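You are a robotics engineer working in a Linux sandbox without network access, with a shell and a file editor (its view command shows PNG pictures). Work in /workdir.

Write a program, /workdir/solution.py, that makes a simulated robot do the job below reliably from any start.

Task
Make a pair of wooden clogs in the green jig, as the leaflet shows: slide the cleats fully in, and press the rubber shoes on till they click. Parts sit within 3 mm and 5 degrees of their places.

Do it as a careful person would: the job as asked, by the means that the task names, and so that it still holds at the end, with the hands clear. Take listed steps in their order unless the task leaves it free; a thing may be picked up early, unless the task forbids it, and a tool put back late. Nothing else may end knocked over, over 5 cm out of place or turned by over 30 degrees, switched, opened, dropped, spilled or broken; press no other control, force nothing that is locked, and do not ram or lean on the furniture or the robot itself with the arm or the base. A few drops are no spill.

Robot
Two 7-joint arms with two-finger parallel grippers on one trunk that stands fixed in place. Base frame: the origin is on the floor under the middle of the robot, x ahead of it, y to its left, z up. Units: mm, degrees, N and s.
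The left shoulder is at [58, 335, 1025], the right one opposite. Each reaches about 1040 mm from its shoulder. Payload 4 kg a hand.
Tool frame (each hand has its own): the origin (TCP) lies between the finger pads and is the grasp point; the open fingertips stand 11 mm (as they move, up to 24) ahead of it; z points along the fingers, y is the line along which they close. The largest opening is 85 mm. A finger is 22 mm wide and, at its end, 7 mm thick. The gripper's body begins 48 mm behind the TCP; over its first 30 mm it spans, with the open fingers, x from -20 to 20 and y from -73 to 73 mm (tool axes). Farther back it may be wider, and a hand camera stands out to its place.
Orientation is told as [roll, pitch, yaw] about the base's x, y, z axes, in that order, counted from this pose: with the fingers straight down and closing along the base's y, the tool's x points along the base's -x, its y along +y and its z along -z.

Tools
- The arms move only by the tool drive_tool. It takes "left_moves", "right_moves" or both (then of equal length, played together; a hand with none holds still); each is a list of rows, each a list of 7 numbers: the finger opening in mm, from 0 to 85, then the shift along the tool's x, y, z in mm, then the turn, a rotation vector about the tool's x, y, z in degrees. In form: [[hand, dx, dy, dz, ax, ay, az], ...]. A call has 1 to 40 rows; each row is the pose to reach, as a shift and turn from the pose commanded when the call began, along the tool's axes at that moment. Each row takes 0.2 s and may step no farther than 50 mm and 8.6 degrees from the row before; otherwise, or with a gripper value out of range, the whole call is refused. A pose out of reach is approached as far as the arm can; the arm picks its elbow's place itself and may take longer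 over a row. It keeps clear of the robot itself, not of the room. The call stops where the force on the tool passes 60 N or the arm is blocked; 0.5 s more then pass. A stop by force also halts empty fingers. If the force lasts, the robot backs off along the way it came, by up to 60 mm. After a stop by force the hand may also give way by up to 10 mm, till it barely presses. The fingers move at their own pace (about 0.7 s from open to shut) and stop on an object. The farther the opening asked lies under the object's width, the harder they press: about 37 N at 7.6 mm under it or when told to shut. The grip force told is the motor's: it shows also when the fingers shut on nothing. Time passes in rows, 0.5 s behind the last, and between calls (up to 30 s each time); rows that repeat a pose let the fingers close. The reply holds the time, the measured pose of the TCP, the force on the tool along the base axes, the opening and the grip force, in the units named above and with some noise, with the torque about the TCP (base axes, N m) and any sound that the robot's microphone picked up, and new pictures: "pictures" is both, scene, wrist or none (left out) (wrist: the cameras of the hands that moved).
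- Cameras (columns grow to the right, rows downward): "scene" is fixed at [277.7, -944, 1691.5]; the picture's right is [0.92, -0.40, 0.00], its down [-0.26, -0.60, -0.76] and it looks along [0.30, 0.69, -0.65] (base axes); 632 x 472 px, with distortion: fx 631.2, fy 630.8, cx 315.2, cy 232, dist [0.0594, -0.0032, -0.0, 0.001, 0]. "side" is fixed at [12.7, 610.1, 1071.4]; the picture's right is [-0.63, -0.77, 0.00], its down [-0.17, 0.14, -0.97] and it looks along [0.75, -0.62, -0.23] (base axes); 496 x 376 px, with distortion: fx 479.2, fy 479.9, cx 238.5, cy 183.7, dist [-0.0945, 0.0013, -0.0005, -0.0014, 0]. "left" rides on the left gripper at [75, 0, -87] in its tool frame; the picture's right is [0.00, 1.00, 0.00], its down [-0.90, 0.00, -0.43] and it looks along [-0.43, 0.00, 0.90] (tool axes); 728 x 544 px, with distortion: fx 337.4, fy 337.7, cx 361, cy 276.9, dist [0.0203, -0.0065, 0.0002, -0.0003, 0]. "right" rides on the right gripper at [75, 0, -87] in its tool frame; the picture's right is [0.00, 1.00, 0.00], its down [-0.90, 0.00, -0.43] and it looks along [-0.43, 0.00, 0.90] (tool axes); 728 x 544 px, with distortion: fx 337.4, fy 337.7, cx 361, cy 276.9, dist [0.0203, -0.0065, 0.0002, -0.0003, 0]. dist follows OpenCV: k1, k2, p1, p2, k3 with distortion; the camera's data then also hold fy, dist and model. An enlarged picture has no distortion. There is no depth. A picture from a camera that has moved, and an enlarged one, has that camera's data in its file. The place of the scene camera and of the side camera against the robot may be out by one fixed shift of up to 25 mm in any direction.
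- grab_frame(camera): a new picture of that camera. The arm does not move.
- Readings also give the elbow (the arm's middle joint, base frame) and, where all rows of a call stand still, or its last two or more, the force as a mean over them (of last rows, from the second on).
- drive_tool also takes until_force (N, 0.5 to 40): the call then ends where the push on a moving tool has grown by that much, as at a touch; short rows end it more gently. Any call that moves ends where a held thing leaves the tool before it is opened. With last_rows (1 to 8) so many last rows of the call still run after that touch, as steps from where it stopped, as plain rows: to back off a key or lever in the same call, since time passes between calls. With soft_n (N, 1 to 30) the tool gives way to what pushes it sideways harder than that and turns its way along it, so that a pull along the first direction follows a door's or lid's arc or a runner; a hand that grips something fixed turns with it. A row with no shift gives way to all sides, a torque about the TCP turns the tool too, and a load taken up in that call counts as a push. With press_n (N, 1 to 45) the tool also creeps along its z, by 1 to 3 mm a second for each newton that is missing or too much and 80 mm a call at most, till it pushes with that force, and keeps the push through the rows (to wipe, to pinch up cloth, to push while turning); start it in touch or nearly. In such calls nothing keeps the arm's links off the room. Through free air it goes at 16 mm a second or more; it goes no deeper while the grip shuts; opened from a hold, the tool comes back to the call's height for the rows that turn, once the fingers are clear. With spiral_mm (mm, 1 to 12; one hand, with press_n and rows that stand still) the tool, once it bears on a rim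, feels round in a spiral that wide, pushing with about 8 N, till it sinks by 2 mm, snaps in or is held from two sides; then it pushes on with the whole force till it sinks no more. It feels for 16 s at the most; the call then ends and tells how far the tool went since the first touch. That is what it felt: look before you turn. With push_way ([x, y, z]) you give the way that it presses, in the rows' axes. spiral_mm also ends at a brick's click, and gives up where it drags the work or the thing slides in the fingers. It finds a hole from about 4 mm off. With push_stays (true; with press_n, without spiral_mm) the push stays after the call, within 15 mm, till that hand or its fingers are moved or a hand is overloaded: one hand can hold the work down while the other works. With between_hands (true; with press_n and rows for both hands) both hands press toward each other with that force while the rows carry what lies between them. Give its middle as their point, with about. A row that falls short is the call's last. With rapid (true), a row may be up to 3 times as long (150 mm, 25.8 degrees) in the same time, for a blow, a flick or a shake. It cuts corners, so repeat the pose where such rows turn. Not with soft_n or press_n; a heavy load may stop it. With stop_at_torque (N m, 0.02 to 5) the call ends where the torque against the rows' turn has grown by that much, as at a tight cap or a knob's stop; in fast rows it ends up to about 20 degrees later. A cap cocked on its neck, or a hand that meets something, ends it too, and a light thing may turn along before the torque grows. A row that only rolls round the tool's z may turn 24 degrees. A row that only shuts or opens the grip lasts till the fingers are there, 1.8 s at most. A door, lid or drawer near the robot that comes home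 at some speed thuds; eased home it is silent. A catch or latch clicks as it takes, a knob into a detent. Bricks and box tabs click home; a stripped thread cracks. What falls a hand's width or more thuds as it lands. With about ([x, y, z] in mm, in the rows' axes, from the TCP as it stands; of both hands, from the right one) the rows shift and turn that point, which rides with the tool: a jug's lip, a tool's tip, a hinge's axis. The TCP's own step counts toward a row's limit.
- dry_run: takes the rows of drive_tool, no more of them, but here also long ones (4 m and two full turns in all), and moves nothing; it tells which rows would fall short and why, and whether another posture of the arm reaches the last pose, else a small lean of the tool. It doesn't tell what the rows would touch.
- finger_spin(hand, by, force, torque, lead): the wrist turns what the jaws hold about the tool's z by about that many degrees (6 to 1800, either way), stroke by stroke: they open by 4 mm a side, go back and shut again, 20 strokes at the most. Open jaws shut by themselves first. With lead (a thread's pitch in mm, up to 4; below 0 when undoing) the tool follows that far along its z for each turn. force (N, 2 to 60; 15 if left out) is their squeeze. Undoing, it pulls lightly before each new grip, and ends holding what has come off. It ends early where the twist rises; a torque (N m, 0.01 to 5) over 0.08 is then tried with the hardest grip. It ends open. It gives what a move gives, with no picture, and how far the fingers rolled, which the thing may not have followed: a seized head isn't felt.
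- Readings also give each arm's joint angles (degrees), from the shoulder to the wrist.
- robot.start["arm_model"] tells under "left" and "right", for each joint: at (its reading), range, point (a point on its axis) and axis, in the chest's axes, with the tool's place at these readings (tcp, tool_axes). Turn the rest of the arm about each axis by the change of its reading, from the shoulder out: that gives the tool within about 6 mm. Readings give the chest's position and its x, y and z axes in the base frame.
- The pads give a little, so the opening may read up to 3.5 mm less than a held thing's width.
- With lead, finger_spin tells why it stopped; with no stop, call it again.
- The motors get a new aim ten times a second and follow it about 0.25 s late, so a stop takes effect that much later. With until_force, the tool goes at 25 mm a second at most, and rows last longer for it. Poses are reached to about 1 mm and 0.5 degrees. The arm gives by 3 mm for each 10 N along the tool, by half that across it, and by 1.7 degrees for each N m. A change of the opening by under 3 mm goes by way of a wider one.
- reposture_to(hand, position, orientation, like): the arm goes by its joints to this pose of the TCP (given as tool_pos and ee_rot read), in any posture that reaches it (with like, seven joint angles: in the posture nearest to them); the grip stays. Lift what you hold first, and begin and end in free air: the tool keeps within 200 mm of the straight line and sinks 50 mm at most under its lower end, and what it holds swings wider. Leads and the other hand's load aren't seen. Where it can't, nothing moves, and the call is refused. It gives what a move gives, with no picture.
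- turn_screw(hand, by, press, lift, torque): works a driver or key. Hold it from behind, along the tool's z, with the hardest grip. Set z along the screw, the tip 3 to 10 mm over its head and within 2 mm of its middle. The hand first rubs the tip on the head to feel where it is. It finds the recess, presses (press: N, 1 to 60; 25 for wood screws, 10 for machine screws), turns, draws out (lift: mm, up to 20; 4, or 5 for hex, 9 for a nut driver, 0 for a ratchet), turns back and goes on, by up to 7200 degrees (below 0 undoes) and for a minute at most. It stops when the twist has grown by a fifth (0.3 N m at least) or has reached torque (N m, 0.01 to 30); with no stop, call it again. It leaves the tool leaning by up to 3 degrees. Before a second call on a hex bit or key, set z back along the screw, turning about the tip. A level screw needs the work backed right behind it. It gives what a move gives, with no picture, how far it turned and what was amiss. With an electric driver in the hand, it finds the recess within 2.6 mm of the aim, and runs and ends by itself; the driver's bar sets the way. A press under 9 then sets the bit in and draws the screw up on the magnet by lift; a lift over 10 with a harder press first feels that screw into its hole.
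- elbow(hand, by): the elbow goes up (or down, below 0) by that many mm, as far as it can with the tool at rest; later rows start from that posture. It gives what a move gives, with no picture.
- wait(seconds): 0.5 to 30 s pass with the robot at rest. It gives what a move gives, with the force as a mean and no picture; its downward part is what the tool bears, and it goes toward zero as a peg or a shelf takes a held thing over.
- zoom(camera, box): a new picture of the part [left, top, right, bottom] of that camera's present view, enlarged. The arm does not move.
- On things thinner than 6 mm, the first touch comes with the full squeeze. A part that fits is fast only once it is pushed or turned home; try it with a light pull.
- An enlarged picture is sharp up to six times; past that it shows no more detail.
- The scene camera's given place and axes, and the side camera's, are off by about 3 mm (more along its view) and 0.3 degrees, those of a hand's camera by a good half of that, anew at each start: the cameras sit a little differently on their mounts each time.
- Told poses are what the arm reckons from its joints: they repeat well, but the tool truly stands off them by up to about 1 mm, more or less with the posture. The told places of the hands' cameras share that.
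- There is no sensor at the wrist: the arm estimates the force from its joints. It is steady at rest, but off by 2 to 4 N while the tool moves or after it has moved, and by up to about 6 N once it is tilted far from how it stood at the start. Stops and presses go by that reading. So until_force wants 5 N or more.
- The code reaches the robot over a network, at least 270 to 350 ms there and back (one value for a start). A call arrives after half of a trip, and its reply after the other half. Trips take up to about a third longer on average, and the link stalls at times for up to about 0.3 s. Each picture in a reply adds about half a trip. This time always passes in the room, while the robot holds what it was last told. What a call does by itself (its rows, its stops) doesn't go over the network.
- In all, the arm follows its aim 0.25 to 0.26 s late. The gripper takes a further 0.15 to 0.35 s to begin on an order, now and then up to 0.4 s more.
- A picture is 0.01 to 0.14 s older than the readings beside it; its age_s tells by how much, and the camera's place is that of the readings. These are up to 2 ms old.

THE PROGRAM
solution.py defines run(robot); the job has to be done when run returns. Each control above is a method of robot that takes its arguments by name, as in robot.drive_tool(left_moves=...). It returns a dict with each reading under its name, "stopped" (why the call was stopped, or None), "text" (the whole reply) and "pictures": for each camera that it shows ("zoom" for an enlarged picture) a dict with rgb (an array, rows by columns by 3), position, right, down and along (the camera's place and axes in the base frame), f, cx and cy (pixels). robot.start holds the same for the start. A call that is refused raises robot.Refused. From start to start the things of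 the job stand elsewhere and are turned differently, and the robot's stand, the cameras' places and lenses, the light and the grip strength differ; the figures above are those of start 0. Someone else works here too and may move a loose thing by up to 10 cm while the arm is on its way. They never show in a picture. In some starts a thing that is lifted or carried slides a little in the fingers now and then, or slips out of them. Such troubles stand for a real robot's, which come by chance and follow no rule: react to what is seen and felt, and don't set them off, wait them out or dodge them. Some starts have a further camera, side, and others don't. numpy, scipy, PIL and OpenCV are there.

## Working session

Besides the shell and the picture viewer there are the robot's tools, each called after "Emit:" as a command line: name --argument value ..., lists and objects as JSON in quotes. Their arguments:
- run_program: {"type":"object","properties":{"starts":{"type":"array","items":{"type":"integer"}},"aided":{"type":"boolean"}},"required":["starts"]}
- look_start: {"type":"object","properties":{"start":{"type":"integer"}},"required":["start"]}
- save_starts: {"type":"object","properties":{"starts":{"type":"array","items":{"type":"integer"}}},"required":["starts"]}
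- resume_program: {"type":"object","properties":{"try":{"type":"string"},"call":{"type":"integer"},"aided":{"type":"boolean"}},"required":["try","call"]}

Start 0 reads:
time_s: 0.0
left_tool_pos: [529.9, 234.2, 997.0]
left_ee_rot: [0.0, 0.0, 0.0]
left_wrist_force: [0.0, 0.0, 0.0]
left_moment: [0.0, 0.0, 0.0]
left_grip_width: 85.1
left_finger_force: 0.0
left_joint angles: [-18.3, 34.2, -51.0, 81.5, 26.7, 76.8, 146.1]
left_elbow: [278.1, 409.9, 1374.9]
right_tool_pos: [437.8, -138.7, 1057.4]
right_ee_rot: [0.0, 0.1, 0.0]
right_wrist_force: [0.0, 0.0, 0.0]
right_moment: [0.0, 0.0, 0.0]
right_grip_width: 85.1
right_finger_force: 0.1
right_joint angles: [-2.2, 20.8, -41.6, 84.4, 13.7, 80.1, 140.1]
right_elbow: [205.0, -343.0, 1420.0]
chest position: [0.1, -0.0, 1024.8]
chest axes: [[1.0, 0.0, 0.0], [0.0, 1.0, 0.0], [0.0, 0.0, 1.0]]
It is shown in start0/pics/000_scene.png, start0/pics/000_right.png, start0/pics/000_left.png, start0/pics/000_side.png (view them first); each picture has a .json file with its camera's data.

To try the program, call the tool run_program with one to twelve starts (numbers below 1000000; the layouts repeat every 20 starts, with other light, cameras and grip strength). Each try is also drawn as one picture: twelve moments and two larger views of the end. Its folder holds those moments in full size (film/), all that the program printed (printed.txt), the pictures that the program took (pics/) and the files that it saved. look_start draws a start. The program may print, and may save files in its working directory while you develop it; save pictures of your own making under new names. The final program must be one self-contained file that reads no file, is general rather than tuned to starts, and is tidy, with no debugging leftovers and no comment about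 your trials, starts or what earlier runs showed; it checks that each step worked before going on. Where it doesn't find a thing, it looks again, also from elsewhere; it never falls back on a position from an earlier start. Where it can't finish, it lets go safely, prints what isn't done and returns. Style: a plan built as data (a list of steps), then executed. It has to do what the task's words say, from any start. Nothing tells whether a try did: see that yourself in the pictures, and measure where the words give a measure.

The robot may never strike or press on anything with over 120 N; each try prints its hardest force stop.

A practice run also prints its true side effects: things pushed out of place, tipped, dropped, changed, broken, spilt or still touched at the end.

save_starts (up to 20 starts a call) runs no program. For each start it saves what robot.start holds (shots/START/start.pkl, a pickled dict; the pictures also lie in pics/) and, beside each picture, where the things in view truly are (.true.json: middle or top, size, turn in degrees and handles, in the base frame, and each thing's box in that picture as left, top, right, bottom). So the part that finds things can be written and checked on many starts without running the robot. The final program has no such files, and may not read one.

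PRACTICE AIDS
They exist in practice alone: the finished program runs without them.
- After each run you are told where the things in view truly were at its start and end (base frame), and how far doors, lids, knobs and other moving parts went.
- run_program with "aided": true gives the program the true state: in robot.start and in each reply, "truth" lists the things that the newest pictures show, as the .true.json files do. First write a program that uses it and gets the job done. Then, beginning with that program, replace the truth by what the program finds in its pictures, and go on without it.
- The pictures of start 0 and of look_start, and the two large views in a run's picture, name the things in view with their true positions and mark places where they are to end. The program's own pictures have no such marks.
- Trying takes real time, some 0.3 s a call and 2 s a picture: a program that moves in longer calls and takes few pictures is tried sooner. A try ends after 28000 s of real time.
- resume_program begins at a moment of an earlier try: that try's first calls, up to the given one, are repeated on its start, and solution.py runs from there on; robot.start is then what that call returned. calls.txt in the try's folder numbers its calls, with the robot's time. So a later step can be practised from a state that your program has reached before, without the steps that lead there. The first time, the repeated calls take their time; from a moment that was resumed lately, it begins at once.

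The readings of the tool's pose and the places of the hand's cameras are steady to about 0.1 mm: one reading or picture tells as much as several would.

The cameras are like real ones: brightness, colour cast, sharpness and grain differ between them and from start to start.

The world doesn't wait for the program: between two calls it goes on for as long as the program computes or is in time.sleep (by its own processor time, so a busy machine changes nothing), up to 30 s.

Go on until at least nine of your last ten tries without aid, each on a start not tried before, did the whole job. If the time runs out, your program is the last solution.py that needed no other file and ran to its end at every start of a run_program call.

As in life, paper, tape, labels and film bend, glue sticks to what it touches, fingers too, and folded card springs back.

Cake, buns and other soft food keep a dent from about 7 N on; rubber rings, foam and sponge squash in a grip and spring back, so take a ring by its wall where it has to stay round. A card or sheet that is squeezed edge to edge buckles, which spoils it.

```bash
cd /workdir; ls -laR . | head -50; cat start0/pics/*.json; nproc; free -g; python3 -V
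```

```text
.:
total 16
drwxr-xr-x  4 agent agent 4096 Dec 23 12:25 .
drwxr-xr-x 22 root  root  4096 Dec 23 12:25 ..
drwxr-xr-x  2 agent agent 4096 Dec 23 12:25 pics
drwxr-xr-x  3 agent agent 4096 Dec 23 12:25 start0

./pics:
total 8
drwxr-xr-x 2 agent agent 4096 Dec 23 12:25 .
drwxr-xr-x 4 agent agent 4096 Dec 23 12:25 ..

./start0:
total 12
drwxr-xr-x 3 agent agent 4096 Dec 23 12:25 .
drwxr-xr-x 4 agent agent 4096 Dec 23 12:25 ..
drwxr-xr-x 2 agent agent 4096 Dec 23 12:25 pics

./start0/pics:
total 1776
drwxr-xr-x 2 agent agent   4096 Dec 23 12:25 .
drwxr-xr-x 3 agent agent   4096 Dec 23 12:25 ..
-rw-r--r-- 1 agent agent    274 Jan  1  1970 000_left.json
-rw-r--r-- 1 agent agent 482823 Jan  1  1970 000_left.png
-rw-r--r-- 1 agent agent    275 Jan  1  1970 000_right.json
-rw-r--r-- 1 agent agent 540684 Jan  1  1970 000_right.png
-rw-r--r-- 1 agent agent    272 Jan  1  1970 000_scene.json
-rw-r--r-- 1 agent agent 483191 Jan  1  1970 000_scene.png
-rw-r--r-- 1 agent agent    273 Jan  1  1970 000_side.json
-rw-r--r-- 1 agent agent 279761 Jan  1  1970 000_side.png
{"position": [455.0, 234.5, 1083.9], "right": [-0.0011, 1.0, -0.0019], "down": [0.9028, 0.0018, 0.4301], "along": [0.4301, -0.0012, -0.9028], "f": 337.4, "cx": 361.0, "cy": 276.9, "fy": 337.7, "dist": [0.0203, -0.0065, 0.0002, -0.0003, 0], "model": "radial", "age_s": 0.032}{"position": [363.1, -138.5, 1144.9], "right": [-0.0007, 1.0, -0.0012], "down": [0.9037, 0.0011, 0.4282], "along": [0.4282, -0.0007, -0.9037], "f": 337.4, "cx": 361.0, "cy": 276.9, "fy": 337.7, "dist": [0.0203, -0.0065, 0.0002, -0.0003, 0], "model": "radial", "age_s": 0.037}{"position": [277.7, -944.0, 1691.5], "right": [0.9157, -0.4019, 0.0], "down": [-0.2631, -0.5996, -0.7558], "along": [0.3037, 0.6921, -0.6548], "f": 631.2, "cx": 315.2, "cy":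 232.0, "fy": 630.8, "dist": [0.0594, -0.0032, -0.0, 0.001, 0], "model": "radial", "age_s": 0.096}{"position": [12.7, 610.1, 1071.4], "right": [-0.6344, -0.773, 0.0], "down": [-0.1746, 0.1433, -0.9742], "along": [0.753, -0.618, -0.2259], "f": 479.2, "cx": 238.5, "cy": 183.7, "fy": 479.9, "dist": [-0.0945, 0.0013, -0.0005, -0.0014, 0], "model": "radial", "age_s": 0.041}2
               total        used        free      shared  buff/cache   available
Mem:               3           0           3           0           0           3
Swap:              0           0           0
Python 3.13.15
```

View /workdir/start0/pics/000_scene.png

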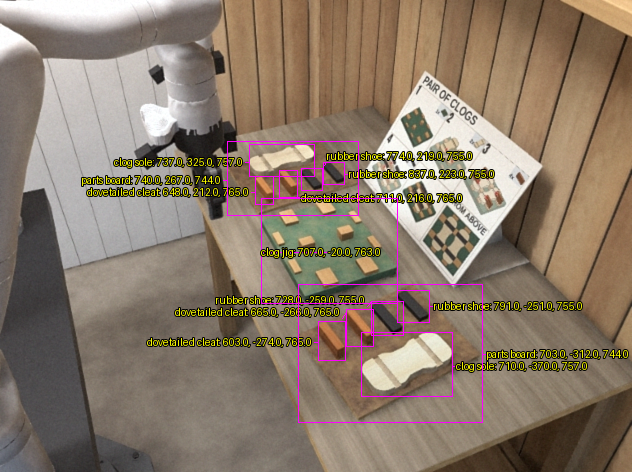

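View /workdir/start0/pics/000_right.png

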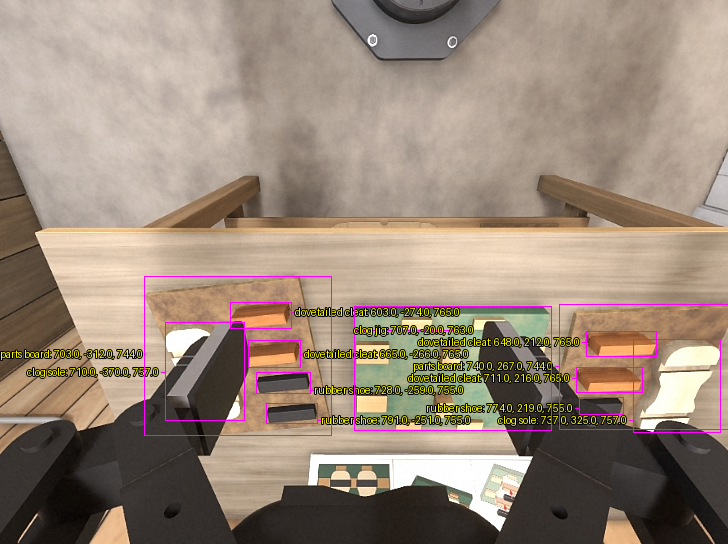

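View /workdir/start0/pics/000_left.png

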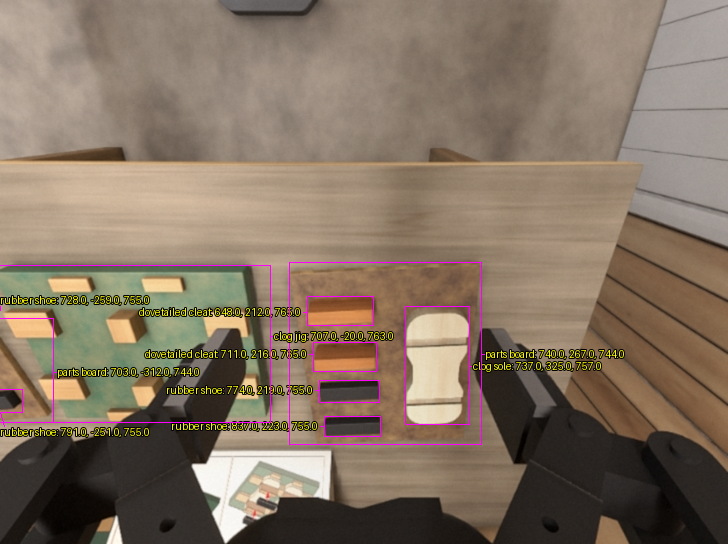

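View /workdir/start0/pics/000_side.png

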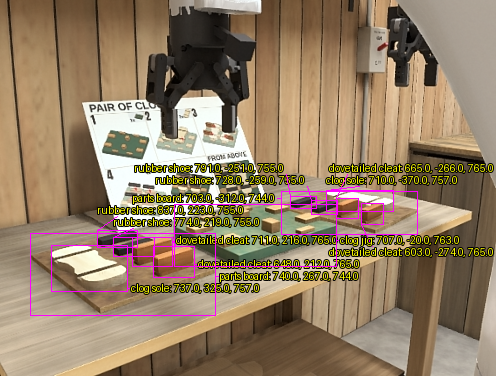

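Emit:
save_starts --starts '[0,1,2,3,4,5,6,7,8,9,10,11,12,13,14,15,16,17,18,19]'

```text
shots/0: start.pkl, pics/000_scene.true.json, pics/000_right.true.json, pics/000_left.true.json, pics/000_side.true.json
shots/1: start.pkl, pics/000_scene.true.json, pics/000_right.true.json, pics/000_left.true.json, pics/000_side.true.json
shots/2: start.pkl, pics/000_scene.true.json, pics/000_right.true.json, pics/000_left.true.json, pics/000_side.true.json
shots/3: start.pkl, pics/000_scene.true.json, pics/000_right.true.json, pics/000_left.true.json, pics/000_side.true.json
shots/4: start.pkl, pics/000_scene.true.json, pics/000_right.true.json, pics/000_left.true.json, pics/000_side.true.json
shots/5: start.pkl, pics/000_scene.true.json, pics/000_right.true.json, pics/000_left.true.json, pics/000_side.true.json
shots/6: start.pkl, pics/000_scene.true.json, pics/000_right.true.json, pics/000_left.true.json, pics/000_side.true.json
shots/7: start.pkl, pics/000_scene.true.json, pics/000_right.true.json, pics/000_left.true.json, pics/000_side.true.json
shots/8: start.pkl, pics/000_scene.true.json, pics/000_right.true.json, pics/000_left.true.json, pics/000_side.true.json
shots/9: start.pkl, pics/000_scene.true.json, pics/000_right.true.json, pics/000_left.true.json, pics/000_side.true.json
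shots/10: start.pkl, pics/000_scene.true.json, pics/000_right.true.json, pics/000_left.true.json, pics/000_side.true.json
shots/11: start.pkl, pics/000_scene.true.json, pics/000_right.true.json, pics/000_left.true.json, pics/000_side.true.json
shots/12: start.pkl, pics/000_scene.true.json, pics/000_right.true.json, pics/000_left.true.json, pics/000_side.true.json
shots/13: start.pkl, pics/000_scene.true.json, pics/000_right.true.json, pics/000_left.true.json, pics/000_side.true.json
shots/14: start.pkl, pics/000_scene.true.json, pics/000_right.true.json, pics/000_left.true.json, pics/000_side.true.json
shots/15: start.pkl, pics/000_scene.true.json, pics/000_right.true.json, pics/000_left.true.json, pics/000_side.true.json
shots/16: start.pkl, pics/000_scene.true.json, pics/000_right.true.json, pics/000_left.true.json, pics/000_side.true.json
shots/17: start.pkl, pics/000_scene.true.json, pics/000_right.true.json, pics/000_left.true.json, pics/000_side.true.json
shots/18: start.pkl, pics/000_scene.true.json, pics/000_right.true.json, pics/000_left.true.json, pics/000_side.true.json
shots/19: start.pkl, pics/000_scene.true.json, pics/000_right.true.json, pics/000_left.true.json, pics/000_side.true.json
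```

```bash
cd /workdir; ls -R shots/0 shots/1; cat shots/0/pics/000_scene.true.json; python3 -c "
import pickle
s=pickle.load(open('shots/0/start.pkl','rb'))
for k,v in s.items():
    if k=='pictures':
        for c,p in v.items(): print(c,{a:(b.shape if a=='rgb' else b) for a,b in p.items()})
    else: print(k,v)
"
```

```text
shots/0:
pics
start.pkl

shots/0/pics:
000_left.json
000_left.png
000_left.true.json
000_right.json
000_right.png
000_right.true.json
000_scene.json
000_scene.png
000_scene.true.json
000_side.json
000_side.png
000_side.true.json

shots/1:
pics
start.pkl

shots/1/pics:
000_left.json
000_left.png
000_left.true.json
000_right.json
000_right.png
000_right.true.json
000_scene.json
000_scene.png
000_scene.true.json
000_side.json
000_side.png
000_side.true.json
{"time_s": 0.0, "things": [{"name": "clog sole", "centre": [737.0, 325.0, 757.0], "size": [70.0, 170.0, 16.0], "yaw": -87.0, "tilt": 0, "foot_top_z": [749.0, 765.0], "box": [249, 144, 314, 176]}, {"name": "dovetailed cleat", "centre": [648.0, 212.0, 765.0], "size": [70.0, 16.0, 32.0], "yaw": -87.0, "tilt": 0, "foot_top_z": [749.0, 781.0], "box": [255, 176, 273, 204]}, {"name": "dovetailed cleat", "centre": [711.0, 216.0, 765.0], "size": [70.0, 16.0, 32.0], "yaw": -87.0, "tilt": 0, "foot_top_z": [749.0, 781.0], "box": [279, 170, 297, 197]}, {"name": "clog sole", "centre": [710.0, -370.0, 757.0], "size": [70.0, 170.0, 16.0], "yaw": -83.0, "tilt": 0, "foot_top_z": [749.0, 765.0], "box": [361, 332, 452, 396]}, {"name": "dovetailed cleat", "centre": [603.0, -274.0, 765.0], "size": [70.0, 16.0, 32.0], "yaw": -83.0, "tilt": 0, "foot_top_z": [749.0, 781.0], "box": [318, 321, 345, 360]}, {"name": "dovetailed cleat", "centre": [665.0, -266.0, 765.0], "size": [70.0, 16.0, 32.0], "yaw": -83.0, "tilt": 0, "foot_top_z":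 [749.0, 781.0], "box": [346, 309, 373, 346]}, {"name": "rubber shoe", "centre": [774.0, 219.0, 755.0], "size": [76.0, 22.0, 13.0], "yaw": -87.0, "tilt": 0, "foot_top_z": [749.0, 762.0], "box": [301, 168, 322, 190]}, {"name": "rubber shoe", "centre": [837.0, 223.0, 755.0], "size": [76.0, 22.0, 13.0], "yaw": -87.0, "tilt": 0, "foot_top_z": [749.0, 762.0], "box": [323, 162, 344, 184]}, {"name": "rubber shoe", "centre": [728.0, -259.0, 755.0], "size": [76.0, 22.0, 13.0], "yaw": -83.0, "tilt": 0, "foot_top_z": [749.0, 762.0], "box": [371, 301, 403, 335]}, {"name": "rubber shoe", "centre": [791.0, -251.0, 755.0], "size": [76.0, 22.0, 13.0], "yaw": -83.0, "tilt": 0, "foot_top_z": [749.0, 762.0], "box": [397, 290, 429, 322]}, {"name": "parts board", "centre": [740.0, 267.0, 744.0], "size": [210.0, 270.0, 9.0], "yaw": -87.0, "tilt": 0, "foot_top_z": [740.0, 749.0], "box": [227, 141, 358, 215]}, {"name": "clog jig", "centre": [707.0, -20.0, 763.0], "size": [260.0, 210.0, 46.0], "yaw": -90.0, "tilt": 0, "foot_top_z": [740.0, 786.0], "box": [261, 198, 397, 303]}, {"name": "parts board", "centre": [703.0, -312.0, 744.0], "size": [210.0, 270.0, 9.0], "yaw": -83.0, "tilt": 0, "foot_top_z": [740.0, 749.0], "box": [298, 284, 482, 422]}]}stopped None
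text time_s: 0.0
left_tool_pos: [529.9, 234.2, 997.0]
left_ee_rot: [0.0, 0.0, 0.0]
left_wrist_force: [0.0, 0.0, 0.0]
left_moment: [0.0, 0.0, 0.0]
left_grip_width: 85.1
left_finger_force: 0.0
left_joint angles: [-18.3, 34.2, -51.0, 81.5, 26.7, 76.8, 146.1]
left_elbow: [278.1, 409.9, 1374.9]
right_tool_pos: [437.8, -138.7, 1057.4]
right_ee_rot: [0.0, 0.1, 0.0]
right_wrist_force: [0.0, 0.0, 0.0]
right_moment: [0.0, 0.0, 0.0]
right_grip_width: 85.1
right_finger_force: 0.1
right_joint angles: [-2.2, 20.8, -41.6, 84.4, 13.7, 80.1, 140.1]
right_elbow: [205.0, -343.0, 1420.0]
chest position: [0.1, -0.0, 1024.8]
chest axes: [[1.0, 0.0, 0.0], [0.0, 1.0, 0.0], [0.0, 0.0, 1.0]]
time_s 0.0
left_tool_pos [529.9, 234.2, 997.0]
left_ee_rot [0.0, 0.0, 0.0]
left_wrist_force [0.0, 0.0, 0.0]
left_moment [0.0, 0.0, 0.0]
left_grip_width 85.1
left_finger_force 0.0
left_joint angles [-18.3, 34.2, -51.0, 81.5, 26.7, 76.8, 146.1]
left_elbow [278.1, 409.9, 1374.9]
right_tool_pos [437.8, -138.7, 1057.4]
right_ee_rot [0.0, 0.1, 0.0]
right_wrist_force [0.0, 0.0, 0.0]
right_moment [0.0, 0.0, 0.0]
right_grip_width 85.1
right_finger_force 0.1
right_joint angles [-2.2, 20.8, -41.6, 84.4, 13.7, 80.1, 140.1]
right_elbow [205.0, -343.0, 1420.0]
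chest position [0.1, -0.0, 1024.8]
chest axes [[1.0, 0.0, 0.0], [0.0, 1.0, 0.0], [0.0, 0.0, 1.0]]
scene {'position': array([ 277.7, -944. , 1691.5]), 'right': array([ 0.9157, -0.4019,  0.    ]), 'down': array([-0.2631, -0.5996, -0.7558]), 'along': array([ 0.3037,  0.6921, -0.6548]), 'f': 631.2, 'cx': 315.2, 'cy': 232.0, 'fy': 630.8, 'dist': array([ 0.0594, -0.0032, -0.    ,  0.001 ,  0.    ]), 'model': 'radial', 'age_s': 0.096, 'rgb': (472, 632, 3)}
right {'position': array([ 363.1, -138.5, 1144.9]), 'right': array([-7.0e-04,  1.0e+00, -1.2e-03]), 'down': array([0.9037, 0.0011, 0.4282]), 'along': array([ 4.282e-01, -7.000e-04, -9.037e-01]), 'f': 337.4, 'cx': 361.0, 'cy': 276.9, 'fy': 337.7, 'dist': array([ 0.0203, -0.0065,  0.0002, -0.0003,  0.    ]), 'model': 'radial', 'age_s': 0.037, 'rgb': (544, 728, 3)}
left {'position': array([ 455. ,  234.5, 1083.9]), 'right': array([-0.0011,  1.    , -0.0019]), 'down': array([0.9028, 0.0018, 0.4301]), 'along': array([ 0.4301, -0.0012, -0.9028]), 'f': 337.4, 'cx': 361.0, 'cy': 276.9, 'fy': 337.7, 'dist': array([ 0.0203, -0.0065,  0.0002, -0.0003,  0.    ]), 'model': 'radial', 'age_s': 0.032, 'rgb': (544, 728, 3)}
side {'position': array([  12.7,  610.1, 1071.4]), 'right': array([-0.6344, -0.773 ,  0.    ]), 'down': array([-0.1746,  0.1433, -0.9742]), 'along': array([ 0.753 , -0.618 , -0.2259]), 'f': 479.2, 'cx': 238.5, 'cy': 183.7, 'fy': 479.9, 'dist': array([-0.0945,  0.0013, -0.0005, -0.0014,  0.    ]), 'model': 'radial', 'age_s': 0.041, 'rgb': (376, 496, 3)}
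arm_model {'left': {'at': [-18.28, 34.24, -51.04, 81.52, 26.7, 76.8, 146.11], 'range': [[-175.0, 175.0], [-126.0, 126.0], [-175.0, 175.0], [2.0, 145.0], [-175.0, 175.0], [-117.0, 117.0], [-175.0, 175.0]], 'point': [[60.0, 330.0, -128.4], [58.3, 335.1, 0.0], [168.7, 378.3, 173.9], [278.5, 410.3, 350.6], [444.3, 292.0, 305.9], [529.8, 234.4, 281.8], [529.7, 234.2, 114.3]], 'axis': [[0.0, 0.0, -1.0], [-0.3136, 0.9496, 0.0], [0.5342, 0.1764, 0.8267], [0.4132, 0.7987, -0.4374], [0.8082, -0.543, -0.228], [0.5577, 0.8301, 0.0], [0.0003, -0.0002, -1.0]], 'slides': [False, False, False, False, False, False, False], 'tcp': [529.8, 234.2, -27.7], 'tool_axes': [[-1.0, 0.0001, -0.0003], [0.0001, 1.0, -0.0002], [0.0003, -0.0002, -1.0]]}, 'right': {'at': [-2.24, 20.76, -41.6, 84.39, 13.73, 80.13, 140.1], 'range': [[-175.0, 175.0], [-126.0, 126.0], [-175.0, 175.0], [2.0, 145.0], [-175.0, 175.0], [-117.0, 117.0], [-175.0, 175.0]], 'point': [[60.0, -330.0, -128.4], [59.8, -335.4, 0.0], [134.1, -344.7, 196.7], [204.8, -342.6, 394.9], [358.6, -206.1, 360.5], [438.5, -139.0, 342.2], [438.1, -138.8, 174.8]], 'axis': [[0.0, 0.0, 1.0], [0.039, 0.9992, 0.0], [-0.3543, 0.0138, -0.935], [-0.5911, 0.7715, 0.2354], [-0.7558, -0.6317, 0.1724], [-0.6411, 0.7675, 0.0017], [0.0019, -0.0006, 1.0]], 'slides': [False, False, False, False, False, False, False], 'tcp': [437.8, -138.7, 32.7], 'tool_axes': [[-1.0, 0.0004, 0.0019], [0.0004, 1.0, 0.0006], [-0.0019, 0.0006, -1.0]]}}
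```

```bash
cd /workdir; cat > summ.py <<'E'
import pickle,json,numpy as np
for s in range(20):
    st=pickle.load(open(f'shots/{s}/start.pkl','rb'))
    print('---',s,st['left_tool_pos'],st['left_ee_rot'],st['right_tool_pos'],st['right_ee_rot'],st['chest position'],[(c,p['rgb'].shape[:2],p['f'],p['model'],np.round(p['position']).tolist()) for c,p in st['pictures'].items()])
    th={}
    for c in st['pictures']:
        for t in json.load(open(f'shots/{s}/pics/000_{c}.true.json'))['things']:
            th[(t['name'],tuple(t['centre']))]=t
    for k in sorted(th):
        t=th[k]
        if s<4 or t['name'] in('clog jig','parts board'): print('   ',t['name'],t['centre'],t['size'],t['yaw'],t['foot_top_z'])
    print(len(th), set((t['name'],tuple(t['size'])) for t in th.values()))
E
python3 summ.py
python3 -c "
from PIL import Image
W=Image.new('RGB',(5*400,4*300))
for s in range(20):
    W.paste(Image.open(f'shots/{s}/pics/000_scene.png').resize((400,300)),((s%5)*400,(s//5)*300))
W.save('/tmp/all.png')
"
```

```text
--- 0 [529.9, 234.2, 997.0] [0.0, 0.0, 0.0] [437.8, -138.7, 1057.4] [0.0, 0.1, 0.0] [0.1, -0.0, 1024.8] [('scene', (472, 632), 631.2, 'radial', [278.0, -944.0, 1692.0]), ('right', (544, 728), 337.4, 'radial', [363.0, -138.0, 1145.0]), ('left', (544, 728), 337.4, 'radial', [455.0, 234.0, 1084.0]), ('side', (376, 496), 479.2, 'radial', [13.0, 610.0, 1071.0])]
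    clog jig [707.0, -20.0, 763.0] [260.0, 210.0, 46.0] -90.0 [740.0, 786.0]
    clog sole [710.0, -370.0, 757.0] [70.0, 170.0, 16.0] -83.0 [749.0, 765.0]
    clog sole [737.0, 325.0, 757.0] [70.0, 170.0, 16.0] -87.0 [749.0, 765.0]
    dovetailed cleat [603.0, -274.0, 765.0] [70.0, 16.0, 32.0] -83.0 [749.0, 781.0]
    dovetailed cleat [648.0, 212.0, 765.0] [70.0, 16.0, 32.0] -87.0 [749.0, 781.0]
    dovetailed cleat [665.0, -266.0, 765.0] [70.0, 16.0, 32.0] -83.0 [749.0, 781.0]
    dovetailed cleat [711.0, 216.0, 765.0] [70.0, 16.0, 32.0] -87.0 [749.0, 781.0]
    parts board [703.0, -312.0, 744.0] [210.0, 270.0, 9.0] -83.0 [740.0, 749.0]
    parts board [740.0, 267.0, 744.0] [210.0, 270.0, 9.0] -87.0 [740.0, 749.0]
    rubber shoe [728.0, -259.0, 755.0] [76.0, 22.0, 13.0] -83.0 [749.0, 762.0]
    rubber shoe [774.0, 219.0, 755.0] [76.0, 22.0, 13.0] -87.0 [749.0, 762.0]
    rubber shoe [791.0, -251.0, 755.0] [76.0, 22.0, 13.0] -83.0 [749.0, 762.0]
    rubber shoe [837.0, 223.0, 755.0] [76.0, 22.0, 13.0] -87.0 [749.0, 762.0]
13 {('parts board', (210.0, 270.0, 9.0)), ('dovetailed cleat', (70.0, 16.0, 32.0)), ('clog sole', (70.0, 170.0, 16.0)), ('clog jig', (260.0, 210.0, 46.0)), ('rubber shoe', (76.0, 22.0, 13.0))}
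--- 1 [479.1, 256.4, 1081.3] [0.0, 0.0, 0.0] [414.5, -641.5, 1022.6] [0.0, 0.0, 0.0] [-0.2, -0.1, 1024.6] [('scene', (472, 632), 529.8, 'radial', [375.0, -715.0, 1682.0]), ('right', (544, 728), 337.4, 'radial', [339.0, -641.0, 1110.0]), ('left', (544, 728), 337.4, 'radial', [404.0, 257.0, 1168.0]), ('side', (376, 496), 456.4, 'radial', [475.0, 821.0, 1116.0])]
    clog sole [669.0, 331.0, 757.0] [70.0, 170.0, 16.0] -82.0 [749.0, 765.0]
    clog sole [718.0, -389.0, 757.0] [70.0, 170.0, 16.0] -71.0 [749.0, 765.0]
    dovetailed cleat [589.0, 211.0, 765.0] [70.0, 16.0, 32.0] -82.0 [749.0, 781.0]
    dovetailed cleat [593.0, -318.0, 765.0] [70.0, 16.0, 32.0] -71.0 [749.0, 781.0]
    dovetailed cleat [652.0, -298.0, 765.0] [70.0, 16.0, 32.0] -71.0 [749.0, 781.0]
    dovetailed cleat [652.0, 219.0, 765.0] [70.0, 16.0, 32.0] -82.0 [749.0, 781.0]
    parts board [677.0, 273.0, 744.0] [210.0, 270.0, 9.0] -82.0 [740.0, 749.0]
    rubber shoe [712.0, -277.0, 755.0] [76.0, 22.0, 13.0] -71.0 [749.0, 762.0]
    rubber shoe [714.0, 228.0, 755.0] [76.0, 22.0, 13.0] -82.0 [749.0, 762.0]
    rubber shoe [771.0, -256.0, 755.0] [76.0, 22.0, 13.0] -71.0 [749.0, 762.0]
    rubber shoe [777.0, 236.0, 755.0] [76.0, 22.0, 13.0] -82.0 [749.0, 762.0]
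11 {('rubber shoe', (76.0, 22.0, 13.0)), ('dovetailed cleat', (70.0, 16.0, 32.0)), ('clog sole', (70.0, 170.0, 16.0)), ('parts board', (210.0, 270.0, 9.0))}
--- 2 [465.7, 280.0, 1069.7] [0.0, -0.1, 0.1] [326.7, -554.5, 1065.0] [0.0, 0.0, -0.1] [0.1, -0.0, 1024.7] [('scene', (472, 632), 630.7, 'radial', [329.0, 402.0, 1731.0]), ('right', (544, 728), 337.4, 'radial', [252.0, -554.0, 1152.0]), ('left', (544, 728), 337.4, 'radial', [391.0, 280.0, 1156.0]), ('side', (376, 496), 444.4, 'radial', [229.0, 783.0, 1157.0])]
    clog sole [696.0, -352.0, 757.0] [70.0, 170.0, 16.0] -88.0 [749.0, 765.0]
    clog sole [749.0, 331.0, 757.0] [70.0, 170.0, 16.0] -89.0 [749.0, 765.0]
    dovetailed cleat [596.0, -248.0, 765.0] [70.0, 16.0, 32.0] -88.0 [749.0, 781.0]
    dovetailed cleat [655.0, 222.0, 765.0] [70.0, 16.0, 32.0] -89.0 [749.0, 781.0]
    dovetailed cleat [659.0, -245.0, 765.0] [70.0, 16.0, 32.0] -88.0 [749.0, 781.0]
    dovetailed cleat [718.0, 222.0, 765.0] [70.0, 16.0, 32.0] -89.0 [749.0, 781.0]
    parts board [749.0, 273.0, 744.0] [210.0, 270.0, 9.0] -89.0 [740.0, 749.0]
    rubber shoe [722.0, -243.0, 755.0] [76.0, 22.0, 13.0] -88.0 [749.0, 762.0]
    rubber shoe [781.0, 223.0, 755.0] [76.0, 22.0, 13.0] -89.0 [749.0, 762.0]
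    rubber shoe [785.0, -240.0, 755.0] [76.0, 22.0, 13.0] -88.0 [749.0, 762.0]
    rubber shoe [844.0, 223.0, 755.0] [76.0, 22.0, 13.0] -89.0 [749.0, 762.0]
11 {('rubber shoe', (76.0, 22.0, 13.0)), ('dovetailed cleat', (70.0, 16.0, 32.0)), ('clog sole', (70.0, 170.0, 16.0)), ('parts board', (210.0, 270.0, 9.0))}
--- 3 [498.3, 217.0, 1043.5] [0.0, 0.0, -0.1] [511.6, -183.7, 1006.0] [0.0, 0.0, -0.1] [0.0, 0.0, 1024.8] [('scene', (472, 632), 631.2, 'radial', [-37.0, 661.0, 2223.0]), ('right', (544, 728), 337.4, 'radial', [436.0, -183.0, 1093.0]), ('left', (544, 728), 337.4, 'radial', [422.0, 218.0, 1130.0]), ('side', (376, 496), 479.2, 'radial', [367.0, 778.0, 1070.0])]
    clog jig [707.0, -20.0, 763.0] [260.0, 210.0, 46.0] -90.0 [740.0, 786.0]
    clog sole [721.0, -355.0, 757.0] [70.0, 170.0, 16.0] -98.0 [749.0, 765.0]
    clog sole [738.0, 300.0, 757.0] [70.0, 170.0, 16.0] -92.0 [749.0, 765.0]
    dovetailed cleat [639.0, 196.0, 765.0] [70.0, 16.0, 32.0] -92.0 [749.0, 781.0]
    dovetailed cleat [642.0, -235.0, 765.0] [70.0, 16.0, 32.0] -98.0 [749.0, 781.0]
    dovetailed cleat [702.0, 194.0, 765.0] [70.0, 16.0, 32.0] -92.0 [749.0, 781.0]
    dovetailed cleat [705.0, -244.0, 765.0] [70.0, 16.0, 32.0] -98.0 [749.0, 781.0]
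    parts board [730.0, -298.0, 744.0] [210.0, 270.0, 9.0] -98.0 [740.0, 749.0]
    parts board [736.0, 242.0, 744.0] [210.0, 270.0, 9.0] -92.0 [740.0, 749.0]
    rubber shoe [765.0, 191.0, 755.0] [76.0, 22.0, 13.0] -92.0 [749.0, 762.0]
    rubber shoe [767.0, -252.0, 755.0] [76.0, 22.0, 13.0] -98.0 [749.0, 762.0]
    rubber shoe [828.0, 189.0, 755.0] [76.0, 22.0, 13.0] -92.0 [749.0, 762.0]
    rubber shoe [830.0, -261.0, 755.0] [76.0, 22.0, 13.0] -98.0 [749.0, 762.0]
13 {('parts board', (210.0, 270.0, 9.0)), ('dovetailed cleat', (70.0, 16.0, 32.0)), ('clog sole', (70.0, 170.0, 16.0)), ('clog jig', (260.0, 210.0, 46.0)), ('rubber shoe', (76.0, 22.0, 13.0))}
--- 4 [492.3, 229.9, 1012.9] [0.0, 0.0, 0.0] [320.8, -559.3, 1087.5] [0.0, -0.2, -0.2] [-0.1, -0.0, 1024.6] [('scene', (472, 632), 631.2, 'radial', [58.0, -1206.0, 2154.0]), ('right', (544, 728), 337.4, 'radial', [245.0, -559.0, 1174.0]), ('left', (544, 728), 337.4, 'radial', [416.0, 230.0, 1100.0]), ('side', (376, 496), 479.2, 'radial', [-13.0, -830.0, 1180.0])]
    clog jig [707.0, -20.0, 763.0] [260.0, 210.0, 46.0] -90.0 [740.0, 786.0]
    parts board [698.0, 269.0, 744.0] [210.0, 270.0, 9.0] -96.0 [740.0, 749.0]
12 {('parts board', (210.0, 270.0, 9.0)), ('dovetailed cleat', (70.0, 16.0, 32.0)), ('clog sole', (70.0, 170.0, 16.0)), ('clog jig', (260.0, 210.0, 46.0)), ('rubber shoe', (76.0, 22.0, 13.0))}
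--- 5 [478.4, 258.2, 1083.8] [0.0, 0.0, 0.0] [420.3, -635.5, 985.8] [0.0, 0.0, 0.0] [-0.0, -0.1, 1024.9] [('scene', (472, 632), 526.0, 'radial', [605.0, -929.0, 1487.0]), ('right', (544, 728), 337.4, 'radial', [345.0, -635.0, 1073.0]), ('left', (544, 728), 337.4, 'radial', [404.0, 259.0, 1170.0]), ('side', (376, 496), 458.8, 'radial', [-48.0, -796.0, 1165.0])]
    parts board [681.0, 268.0, 744.0] [210.0, 270.0, 9.0] -80.0 [740.0, 749.0]
11 {('rubber shoe', (76.0, 22.0, 13.0)), ('dovetailed cleat', (70.0, 16.0, 32.0)), ('clog sole', (70.0, 170.0, 16.0)), ('parts board', (210.0, 270.0, 9.0))}
--- 6 [481.9, 251.4, 1007.0] [0.0, 0.0, 0.0] [507.7, -193.3, 999.4] [0.0, 0.0, 0.0] [-0.0, 0.2, 1024.8] [('scene', (472, 632), 587.6, 'radial', [312.0, 386.0, 1664.0]), ('right', (544, 728), 337.4, 'radial', [433.0, -194.0, 1086.0]), ('left', (544, 728), 337.4, 'radial', [406.0, 251.0, 1094.0]), ('side', (376, 496), 479.2, 'radial', [127.0, -1468.0, 1570.0])]
    clog jig [707.0, -20.0, 763.0] [260.0, 210.0, 46.0] -90.0 [740.0, 786.0]
    parts board [705.0, -327.0, 744.0] [210.0, 270.0, 9.0] -102.0 [740.0, 749.0]
    parts board [725.0, 266.0, 744.0] [210.0, 270.0, 9.0] -104.0 [740.0, 749.0]
13 {('parts board', (210.0, 270.0, 9.0)), ('dovetailed cleat', (70.0, 16.0, 32.0)), ('clog sole', (70.0, 170.0, 16.0)), ('clog jig', (260.0, 210.0, 46.0)), ('rubber shoe', (76.0, 22.0, 13.0))}
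--- 7 [422.0, 183.0, 1073.3] [0.1, 0.0, 0.0] [489.8, -236.5, 1068.2] [0.0, -0.1, -0.1] [-0.0, 0.1, 1024.8] [('scene', (472, 632), 567.4, 'radial', [436.0, 507.0, 1602.0]), ('right', (544, 728), 337.4, 'radial', [415.0, -236.0, 1155.0]), ('left', (544, 728), 337.4, 'radial', [348.0, 183.0, 1160.0]), ('side', (376, 496), 479.2, 'radial', [314.0, -1113.0, 1420.0])]
    clog jig [707.0, -20.0, 763.0] [260.0, 210.0, 46.0] -90.0 [740.0, 786.0]
    parts board [662.0, -315.0, 744.0] [210.0, 270.0, 9.0] -93.0 [740.0, 749.0]
    parts board [678.0, 256.0, 744.0] [210.0, 270.0, 9.0] -85.0 [740.0, 749.0]
13 {('parts board', (210.0, 270.0, 9.0)), ('dovetailed cleat', (70.0, 16.0, 32.0)), ('clog sole', (70.0, 170.0, 16.0)), ('clog jig', (260.0, 210.0, 46.0)), ('rubber shoe', (76.0, 22.0, 13.0))}
--- 8 [531.0, 263.2, 989.9] [0.0, -0.1, 0.0] [419.3, -638.4, 1046.8] [0.0, 0.0, 0.0] [-0.1, -0.0, 1024.8] [('scene', (472, 632), 490.6, 'radial', [654.0, 617.0, 1555.0]), ('right', (544, 728), 337.4, 'radial', [344.0, -639.0, 1134.0]), ('left', (544, 728), 337.4, 'radial', [456.0, 263.0, 1077.0]), ('side', (376, 496), 479.2, 'radial', [119.0, -950.0, 1132.0])]
    clog jig [707.0, -20.0, 763.0] [260.0, 210.0, 46.0] -90.0 [740.0, 786.0]
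    parts board [711.0, 268.0, 744.0] [210.0, 270.0, 9.0] -89.0 [740.0, 749.0]
12 {('parts board', (210.0, 270.0, 9.0)), ('dovetailed cleat', (70.0, 16.0, 32.0)), ('clog sole', (70.0, 170.0, 16.0)), ('clog jig', (260.0, 210.0, 46.0)), ('rubber shoe', (76.0, 22.0, 13.0))}
--- 9 [481.3, 252.1, 1039.3] [0.0, 0.0, 0.0] [420.0, -638.2, 1048.9] [0.0, 0.0, 0.0] [0.1, 0.0, 1024.8] [('scene', (472, 632), 378.0, 'radial', [783.0, 549.0, 1602.0]), ('right', (544, 728), 337.4, 'radial', [345.0, -638.0, 1136.0]), ('left', (544, 728), 337.4, 'radial', [406.0, 251.0, 1126.0]), ('side', (376, 496), 477.1, 'radial', [397.0, 787.0, 1085.0])]
    parts board [675.0, 244.0, 744.0] [210.0, 270.0, 9.0] -85.0 [740.0, 749.0]
11 {('rubber shoe', (76.0, 22.0, 13.0)), ('dovetailed cleat', (70.0, 16.0, 32.0)), ('clog sole', (70.0, 170.0, 16.0)), ('parts board', (210.0, 270.0, 9.0))}
--- 10 [497.4, 218.4, 1048.5] [0.0, 0.0, -0.1] [519.2, -161.1, 1033.6] [0.0, 0.0, -0.1] [-0.1, -0.1, 1024.6] [('scene', (472, 632), 631.2, 'radial', [102.0, 497.0, 1942.0]), ('right', (544, 728), 337.4, 'radial', [444.0, -161.0, 1121.0]), ('left', (544, 728), 337.4, 'radial', [422.0, 218.0, 1135.0]), ('side', (376, 496), 479.2, 'radial', [289.0, -1146.0, 1396.0])]
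    clog jig [707.0, -20.0, 763.0] [260.0, 210.0, 46.0] -90.0 [740.0, 786.0]
    parts board [697.0, -340.0, 744.0] [210.0, 270.0, 9.0] -86.0 [740.0, 749.0]
    parts board [728.0, 279.0, 744.0] [210.0, 270.0, 9.0] -85.0 [740.0, 749.0]
13 {('parts board', (210.0, 270.0, 9.0)), ('dovetailed cleat', (70.0, 16.0, 32.0)), ('clog sole', (70.0, 170.0, 16.0)), ('clog jig', (260.0, 210.0, 46.0)), ('rubber shoe', (76.0, 22.0, 13.0))}
--- 11 [477.4, 259.3, 1065.7] [0.1, 0.0, 0.0] [492.6, -229.7, 1024.5] [0.0, 0.0, -0.1] [-0.1, 0.1, 1024.8] [('scene', (472, 632), 580.5, 'radial', [463.0, 546.0, 1529.0]), ('right', (544, 728), 337.4, 'radial', [418.0, -229.0, 1111.0]), ('left', (544, 728), 337.4, 'radial', [403.0, 260.0, 1152.0]), ('side', (376, 496), 479.2, 'radial', [240.0, -749.0, 1113.0])]
    clog jig [707.0, -20.0, 763.0] [260.0, 210.0, 46.0] -90.0 [740.0, 786.0]
    parts board [684.0, 242.0, 744.0] [210.0, 270.0, 9.0] -93.0 [740.0, 749.0]
    parts board [735.0, -298.0, 744.0] [210.0, 270.0, 9.0] -89.0 [740.0, 749.0]
13 {('parts board', (210.0, 270.0, 9.0)), ('dovetailed cleat', (70.0, 16.0, 32.0)), ('clog sole', (70.0, 170.0, 16.0)), ('clog jig', (260.0, 210.0, 46.0)), ('rubber shoe', (76.0, 22.0, 13.0))}
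--- 12 [491.1, 232.4, 1013.0] [0.0, 0.0, -0.1] [514.6, -174.8, 1036.3] [0.0, 0.0, 0.0] [-0.1, -0.2, 1024.7] [('scene', (472, 632), 517.3, 'radial', [506.0, 534.0, 1555.0]), ('right', (544, 728), 337.4, 'radial', [439.0, -175.0, 1124.0]), ('left', (544, 728), 337.4, 'radial', [416.0, 232.0, 1100.0]), ('side', (376, 496), 419.1, 'radial', [79.0, 599.0, 1073.0])]
    clog jig [707.0, -20.0, 763.0] [260.0, 210.0, 46.0] -90.0 [740.0, 786.0]
    parts board [687.0, 241.0, 744.0] [210.0, 270.0, 9.0] -90.0 [740.0, 749.0]
    parts board [721.0, -306.0, 744.0] [210.0, 270.0, 9.0] -78.0 [740.0, 749.0]
13 {('parts board', (210.0, 270.0, 9.0)), ('dovetailed cleat', (70.0, 16.0, 32.0)), ('clog sole', (70.0, 170.0, 16.0)), ('clog jig', (260.0, 210.0, 46.0)), ('rubber shoe', (76.0, 22.0, 13.0))}
--- 13 [489.0, 238.7, 1001.6] [0.0, 0.0, 0.0] [507.3, -194.1, 996.1] [0.1, 0.0, 0.0] [0.1, 0.1, 1024.7] [('scene', (472, 632), 446.1, 'radial', [614.0, -603.0, 1574.0]), ('right', (544, 728), 337.4, 'radial', [432.0, -194.0, 1083.0]), ('left', (544, 728), 337.4, 'radial', [415.0, 238.0, 1089.0]), ('side', (376, 496), 479.2, 'radial', [131.0, -725.0, 1089.0])]
    clog jig [707.0, -20.0, 763.0] [260.0, 210.0, 46.0] -90.0 [740.0, 786.0]
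    parts board [675.0, -300.0, 744.0] [210.0, 270.0, 9.0] -98.0 [740.0, 749.0]
    parts board [681.0, 258.0, 744.0] [210.0, 270.0, 9.0] -85.0 [740.0, 749.0]
13 {('parts board', (210.0, 270.0, 9.0)), ('dovetailed cleat', (70.0, 16.0, 32.0)), ('clog sole', (70.0, 170.0, 16.0)), ('clog jig', (260.0, 210.0, 46.0)), ('rubber shoe', (76.0, 22.0, 13.0))}
--- 14 [488.4, 238.4, 1055.6] [0.0, 0.0, 0.0] [490.6, -234.1, 1053.4] [0.0, -0.1, -0.1] [-0.0, 0.2, 1024.9] [('scene', (472, 632), 456.1, 'radial', [682.0, 606.0, 1530.0]), ('right', (544, 728), 337.4, 'radial', [415.0, -234.0, 1140.0]), ('left', (544, 728), 337.4, 'radial', [412.0, 238.0, 1142.0]), ('side', (376, 496), 479.2, 'radial', [42.0, 601.0, 1155.0])]
    clog jig [707.0, -20.0, 763.0] [260.0, 210.0, 46.0] -90.0 [740.0, 786.0]
    parts board [665.0, 262.0, 744.0] [210.0, 270.0, 9.0] -94.0 [740.0, 749.0]
    parts board [717.0, -351.0, 744.0] [210.0, 270.0, 9.0] -94.0 [740.0, 749.0]
13 {('parts board', (210.0, 270.0, 9.0)), ('dovetailed cleat', (70.0, 16.0, 32.0)), ('clog sole', (70.0, 170.0, 16.0)), ('clog jig', (260.0, 210.0, 46.0)), ('rubber shoe', (76.0, 22.0, 13.0))}
--- 15 [300.1, 582.6, 1069.0] [0.0, 0.0, 0.1] [324.6, -557.4, 1051.9] [0.0, 0.0, 0.0] [0.0, -0.0, 1024.8] [('scene', (472, 632), 631.2, 'radial', [179.0, 573.0, 1756.0]), ('right', (544, 728), 337.4, 'radial', [250.0, -558.0, 1139.0]), ('left', (544, 728), 337.4, 'radial', [226.0, 582.0, 1156.0]), ('side', (376, 496), 479.2, 'radial', [138.0, -955.0, 1088.0])]
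10 {('rubber shoe', (76.0, 22.0, 13.0)), ('dovetailed cleat', (70.0, 16.0, 32.0)), ('clog sole', (70.0, 170.0, 16.0))}
--- 16 [493.9, 226.8, 1032.8] [0.0, -0.1, -0.1] [508.6, -191.2, 1007.5] [0.0, 0.0, 0.0] [-0.1, -0.1, 1024.9] [('scene', (472, 632), 523.0, 'radial', [649.0, 698.0, 1412.0]), ('right', (544, 728), 337.4, 'radial', [433.0, -191.0, 1095.0]), ('left', (544, 728), 337.4, 'radial', [418.0, 227.0, 1120.0]), ('side', (376, 496), 458.2, 'radial', [302.0, -786.0, 1168.0])]
    clog jig [707.0, -20.0, 763.0] [260.0, 210.0, 46.0] -90.0 [740.0, 786.0]
    parts board [691.0, -281.0, 744.0] [210.0, 270.0, 9.0] -87.0 [740.0, 749.0]
    parts board [715.0, 247.0, 744.0] [210.0, 270.0, 9.0] -87.0 [740.0, 749.0]
13 {('parts board', (210.0, 270.0, 9.0)), ('dovetailed cleat', (70.0, 16.0, 32.0)), ('clog sole', (70.0, 170.0, 16.0)), ('clog jig', (260.0, 210.0, 46.0)), ('rubber shoe', (76.0, 22.0, 13.0))}
--- 17 [507.8, 193.2, 991.0] [0.1, 0.0, -0.1] [517.9, -163.1, 996.4] [0.2, 0.0, 0.1] [-0.1, -0.0, 1024.9] [('scene', (472, 632), 458.8, 'radial', [756.0, 520.0, 1591.0]), ('right', (544, 728), 337.4, 'radial', [443.0, -163.0, 1084.0]), ('left', (544, 728), 337.4, 'radial', [433.0, 194.0, 1078.0]), ('side', (376, 496), 473.2, 'radial', [489.0, 804.0, 1134.0])]
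    clog jig [707.0, -20.0, 763.0] [260.0, 210.0, 46.0] -90.0 [740.0, 786.0]
    parts board [684.0, -306.0, 744.0] [210.0, 270.0, 9.0] -83.0 [740.0, 749.0]
    parts board [718.0, 241.0, 744.0] [210.0, 270.0, 9.0] -91.0 [740.0, 749.0]
13 {('parts board', (210.0, 270.0, 9.0)), ('dovetailed cleat', (70.0, 16.0, 32.0)), ('clog sole', (70.0, 170.0, 16.0)), ('clog jig', (260.0, 210.0, 46.0)), ('rubber shoe', (76.0, 22.0, 13.0))}
--- 18 [502.7, 205.9, 1039.0] [0.0, 0.0, -0.1] [413.4, -201.2, 1092.3] [0.0, 0.0, 0.0] [0.1, 0.0, 1024.7] [('scene', (472, 632), 631.2, 'radial', [324.0, -728.0, 1901.0]), ('right', (544, 728), 337.4, 'radial', [338.0, -202.0, 1179.0]), ('left', (544, 728), 337.4, 'radial', [428.0, 205.0, 1126.0]), ('side', (376, 496), 446.4, 'radial', [212.0, 706.0, 1147.0])]
    clog jig [707.0, -20.0, 763.0] [260.0, 210.0, 46.0] -90.0 [740.0, 786.0]
    parts board [680.0, 250.0, 744.0] [210.0, 270.0, 9.0] -85.0 [740.0, 749.0]
12 {('parts board', (210.0, 270.0, 9.0)), ('dovetailed cleat', (70.0, 16.0, 32.0)), ('clog sole', (70.0, 170.0, 16.0)), ('clog jig', (260.0, 210.0, 46.0)), ('rubber shoe', (76.0, 22.0, 13.0))}
--- 19 [492.5, 230.3, 1066.2] [0.0, 0.0, 0.0] [411.5, -644.8, 996.0] [0.0, 0.0, 0.0] [-0.0, -0.1, 1024.8] [('scene', (472, 632), 631.2, 'radial', [222.0, -601.0, 1703.0]), ('right', (544, 728), 337.4, 'radial', [336.0, -645.0, 1083.0]), ('left', (544, 728), 337.4, 'radial', [416.0, 230.0, 1153.0]), ('side', (376, 496), 429.9, 'radial', [152.0, 667.0, 1198.0])]
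    parts board [729.0, 244.0, 744.0] [210.0, 270.0, 9.0] -96.0 [740.0, 749.0]
11 {('rubber shoe', (76.0, 22.0, 13.0)), ('dovetailed cleat', (70.0, 16.0, 32.0)), ('clog sole', (70.0, 170.0, 16.0)), ('parts board', (210.0, 270.0, 9.0))}
```

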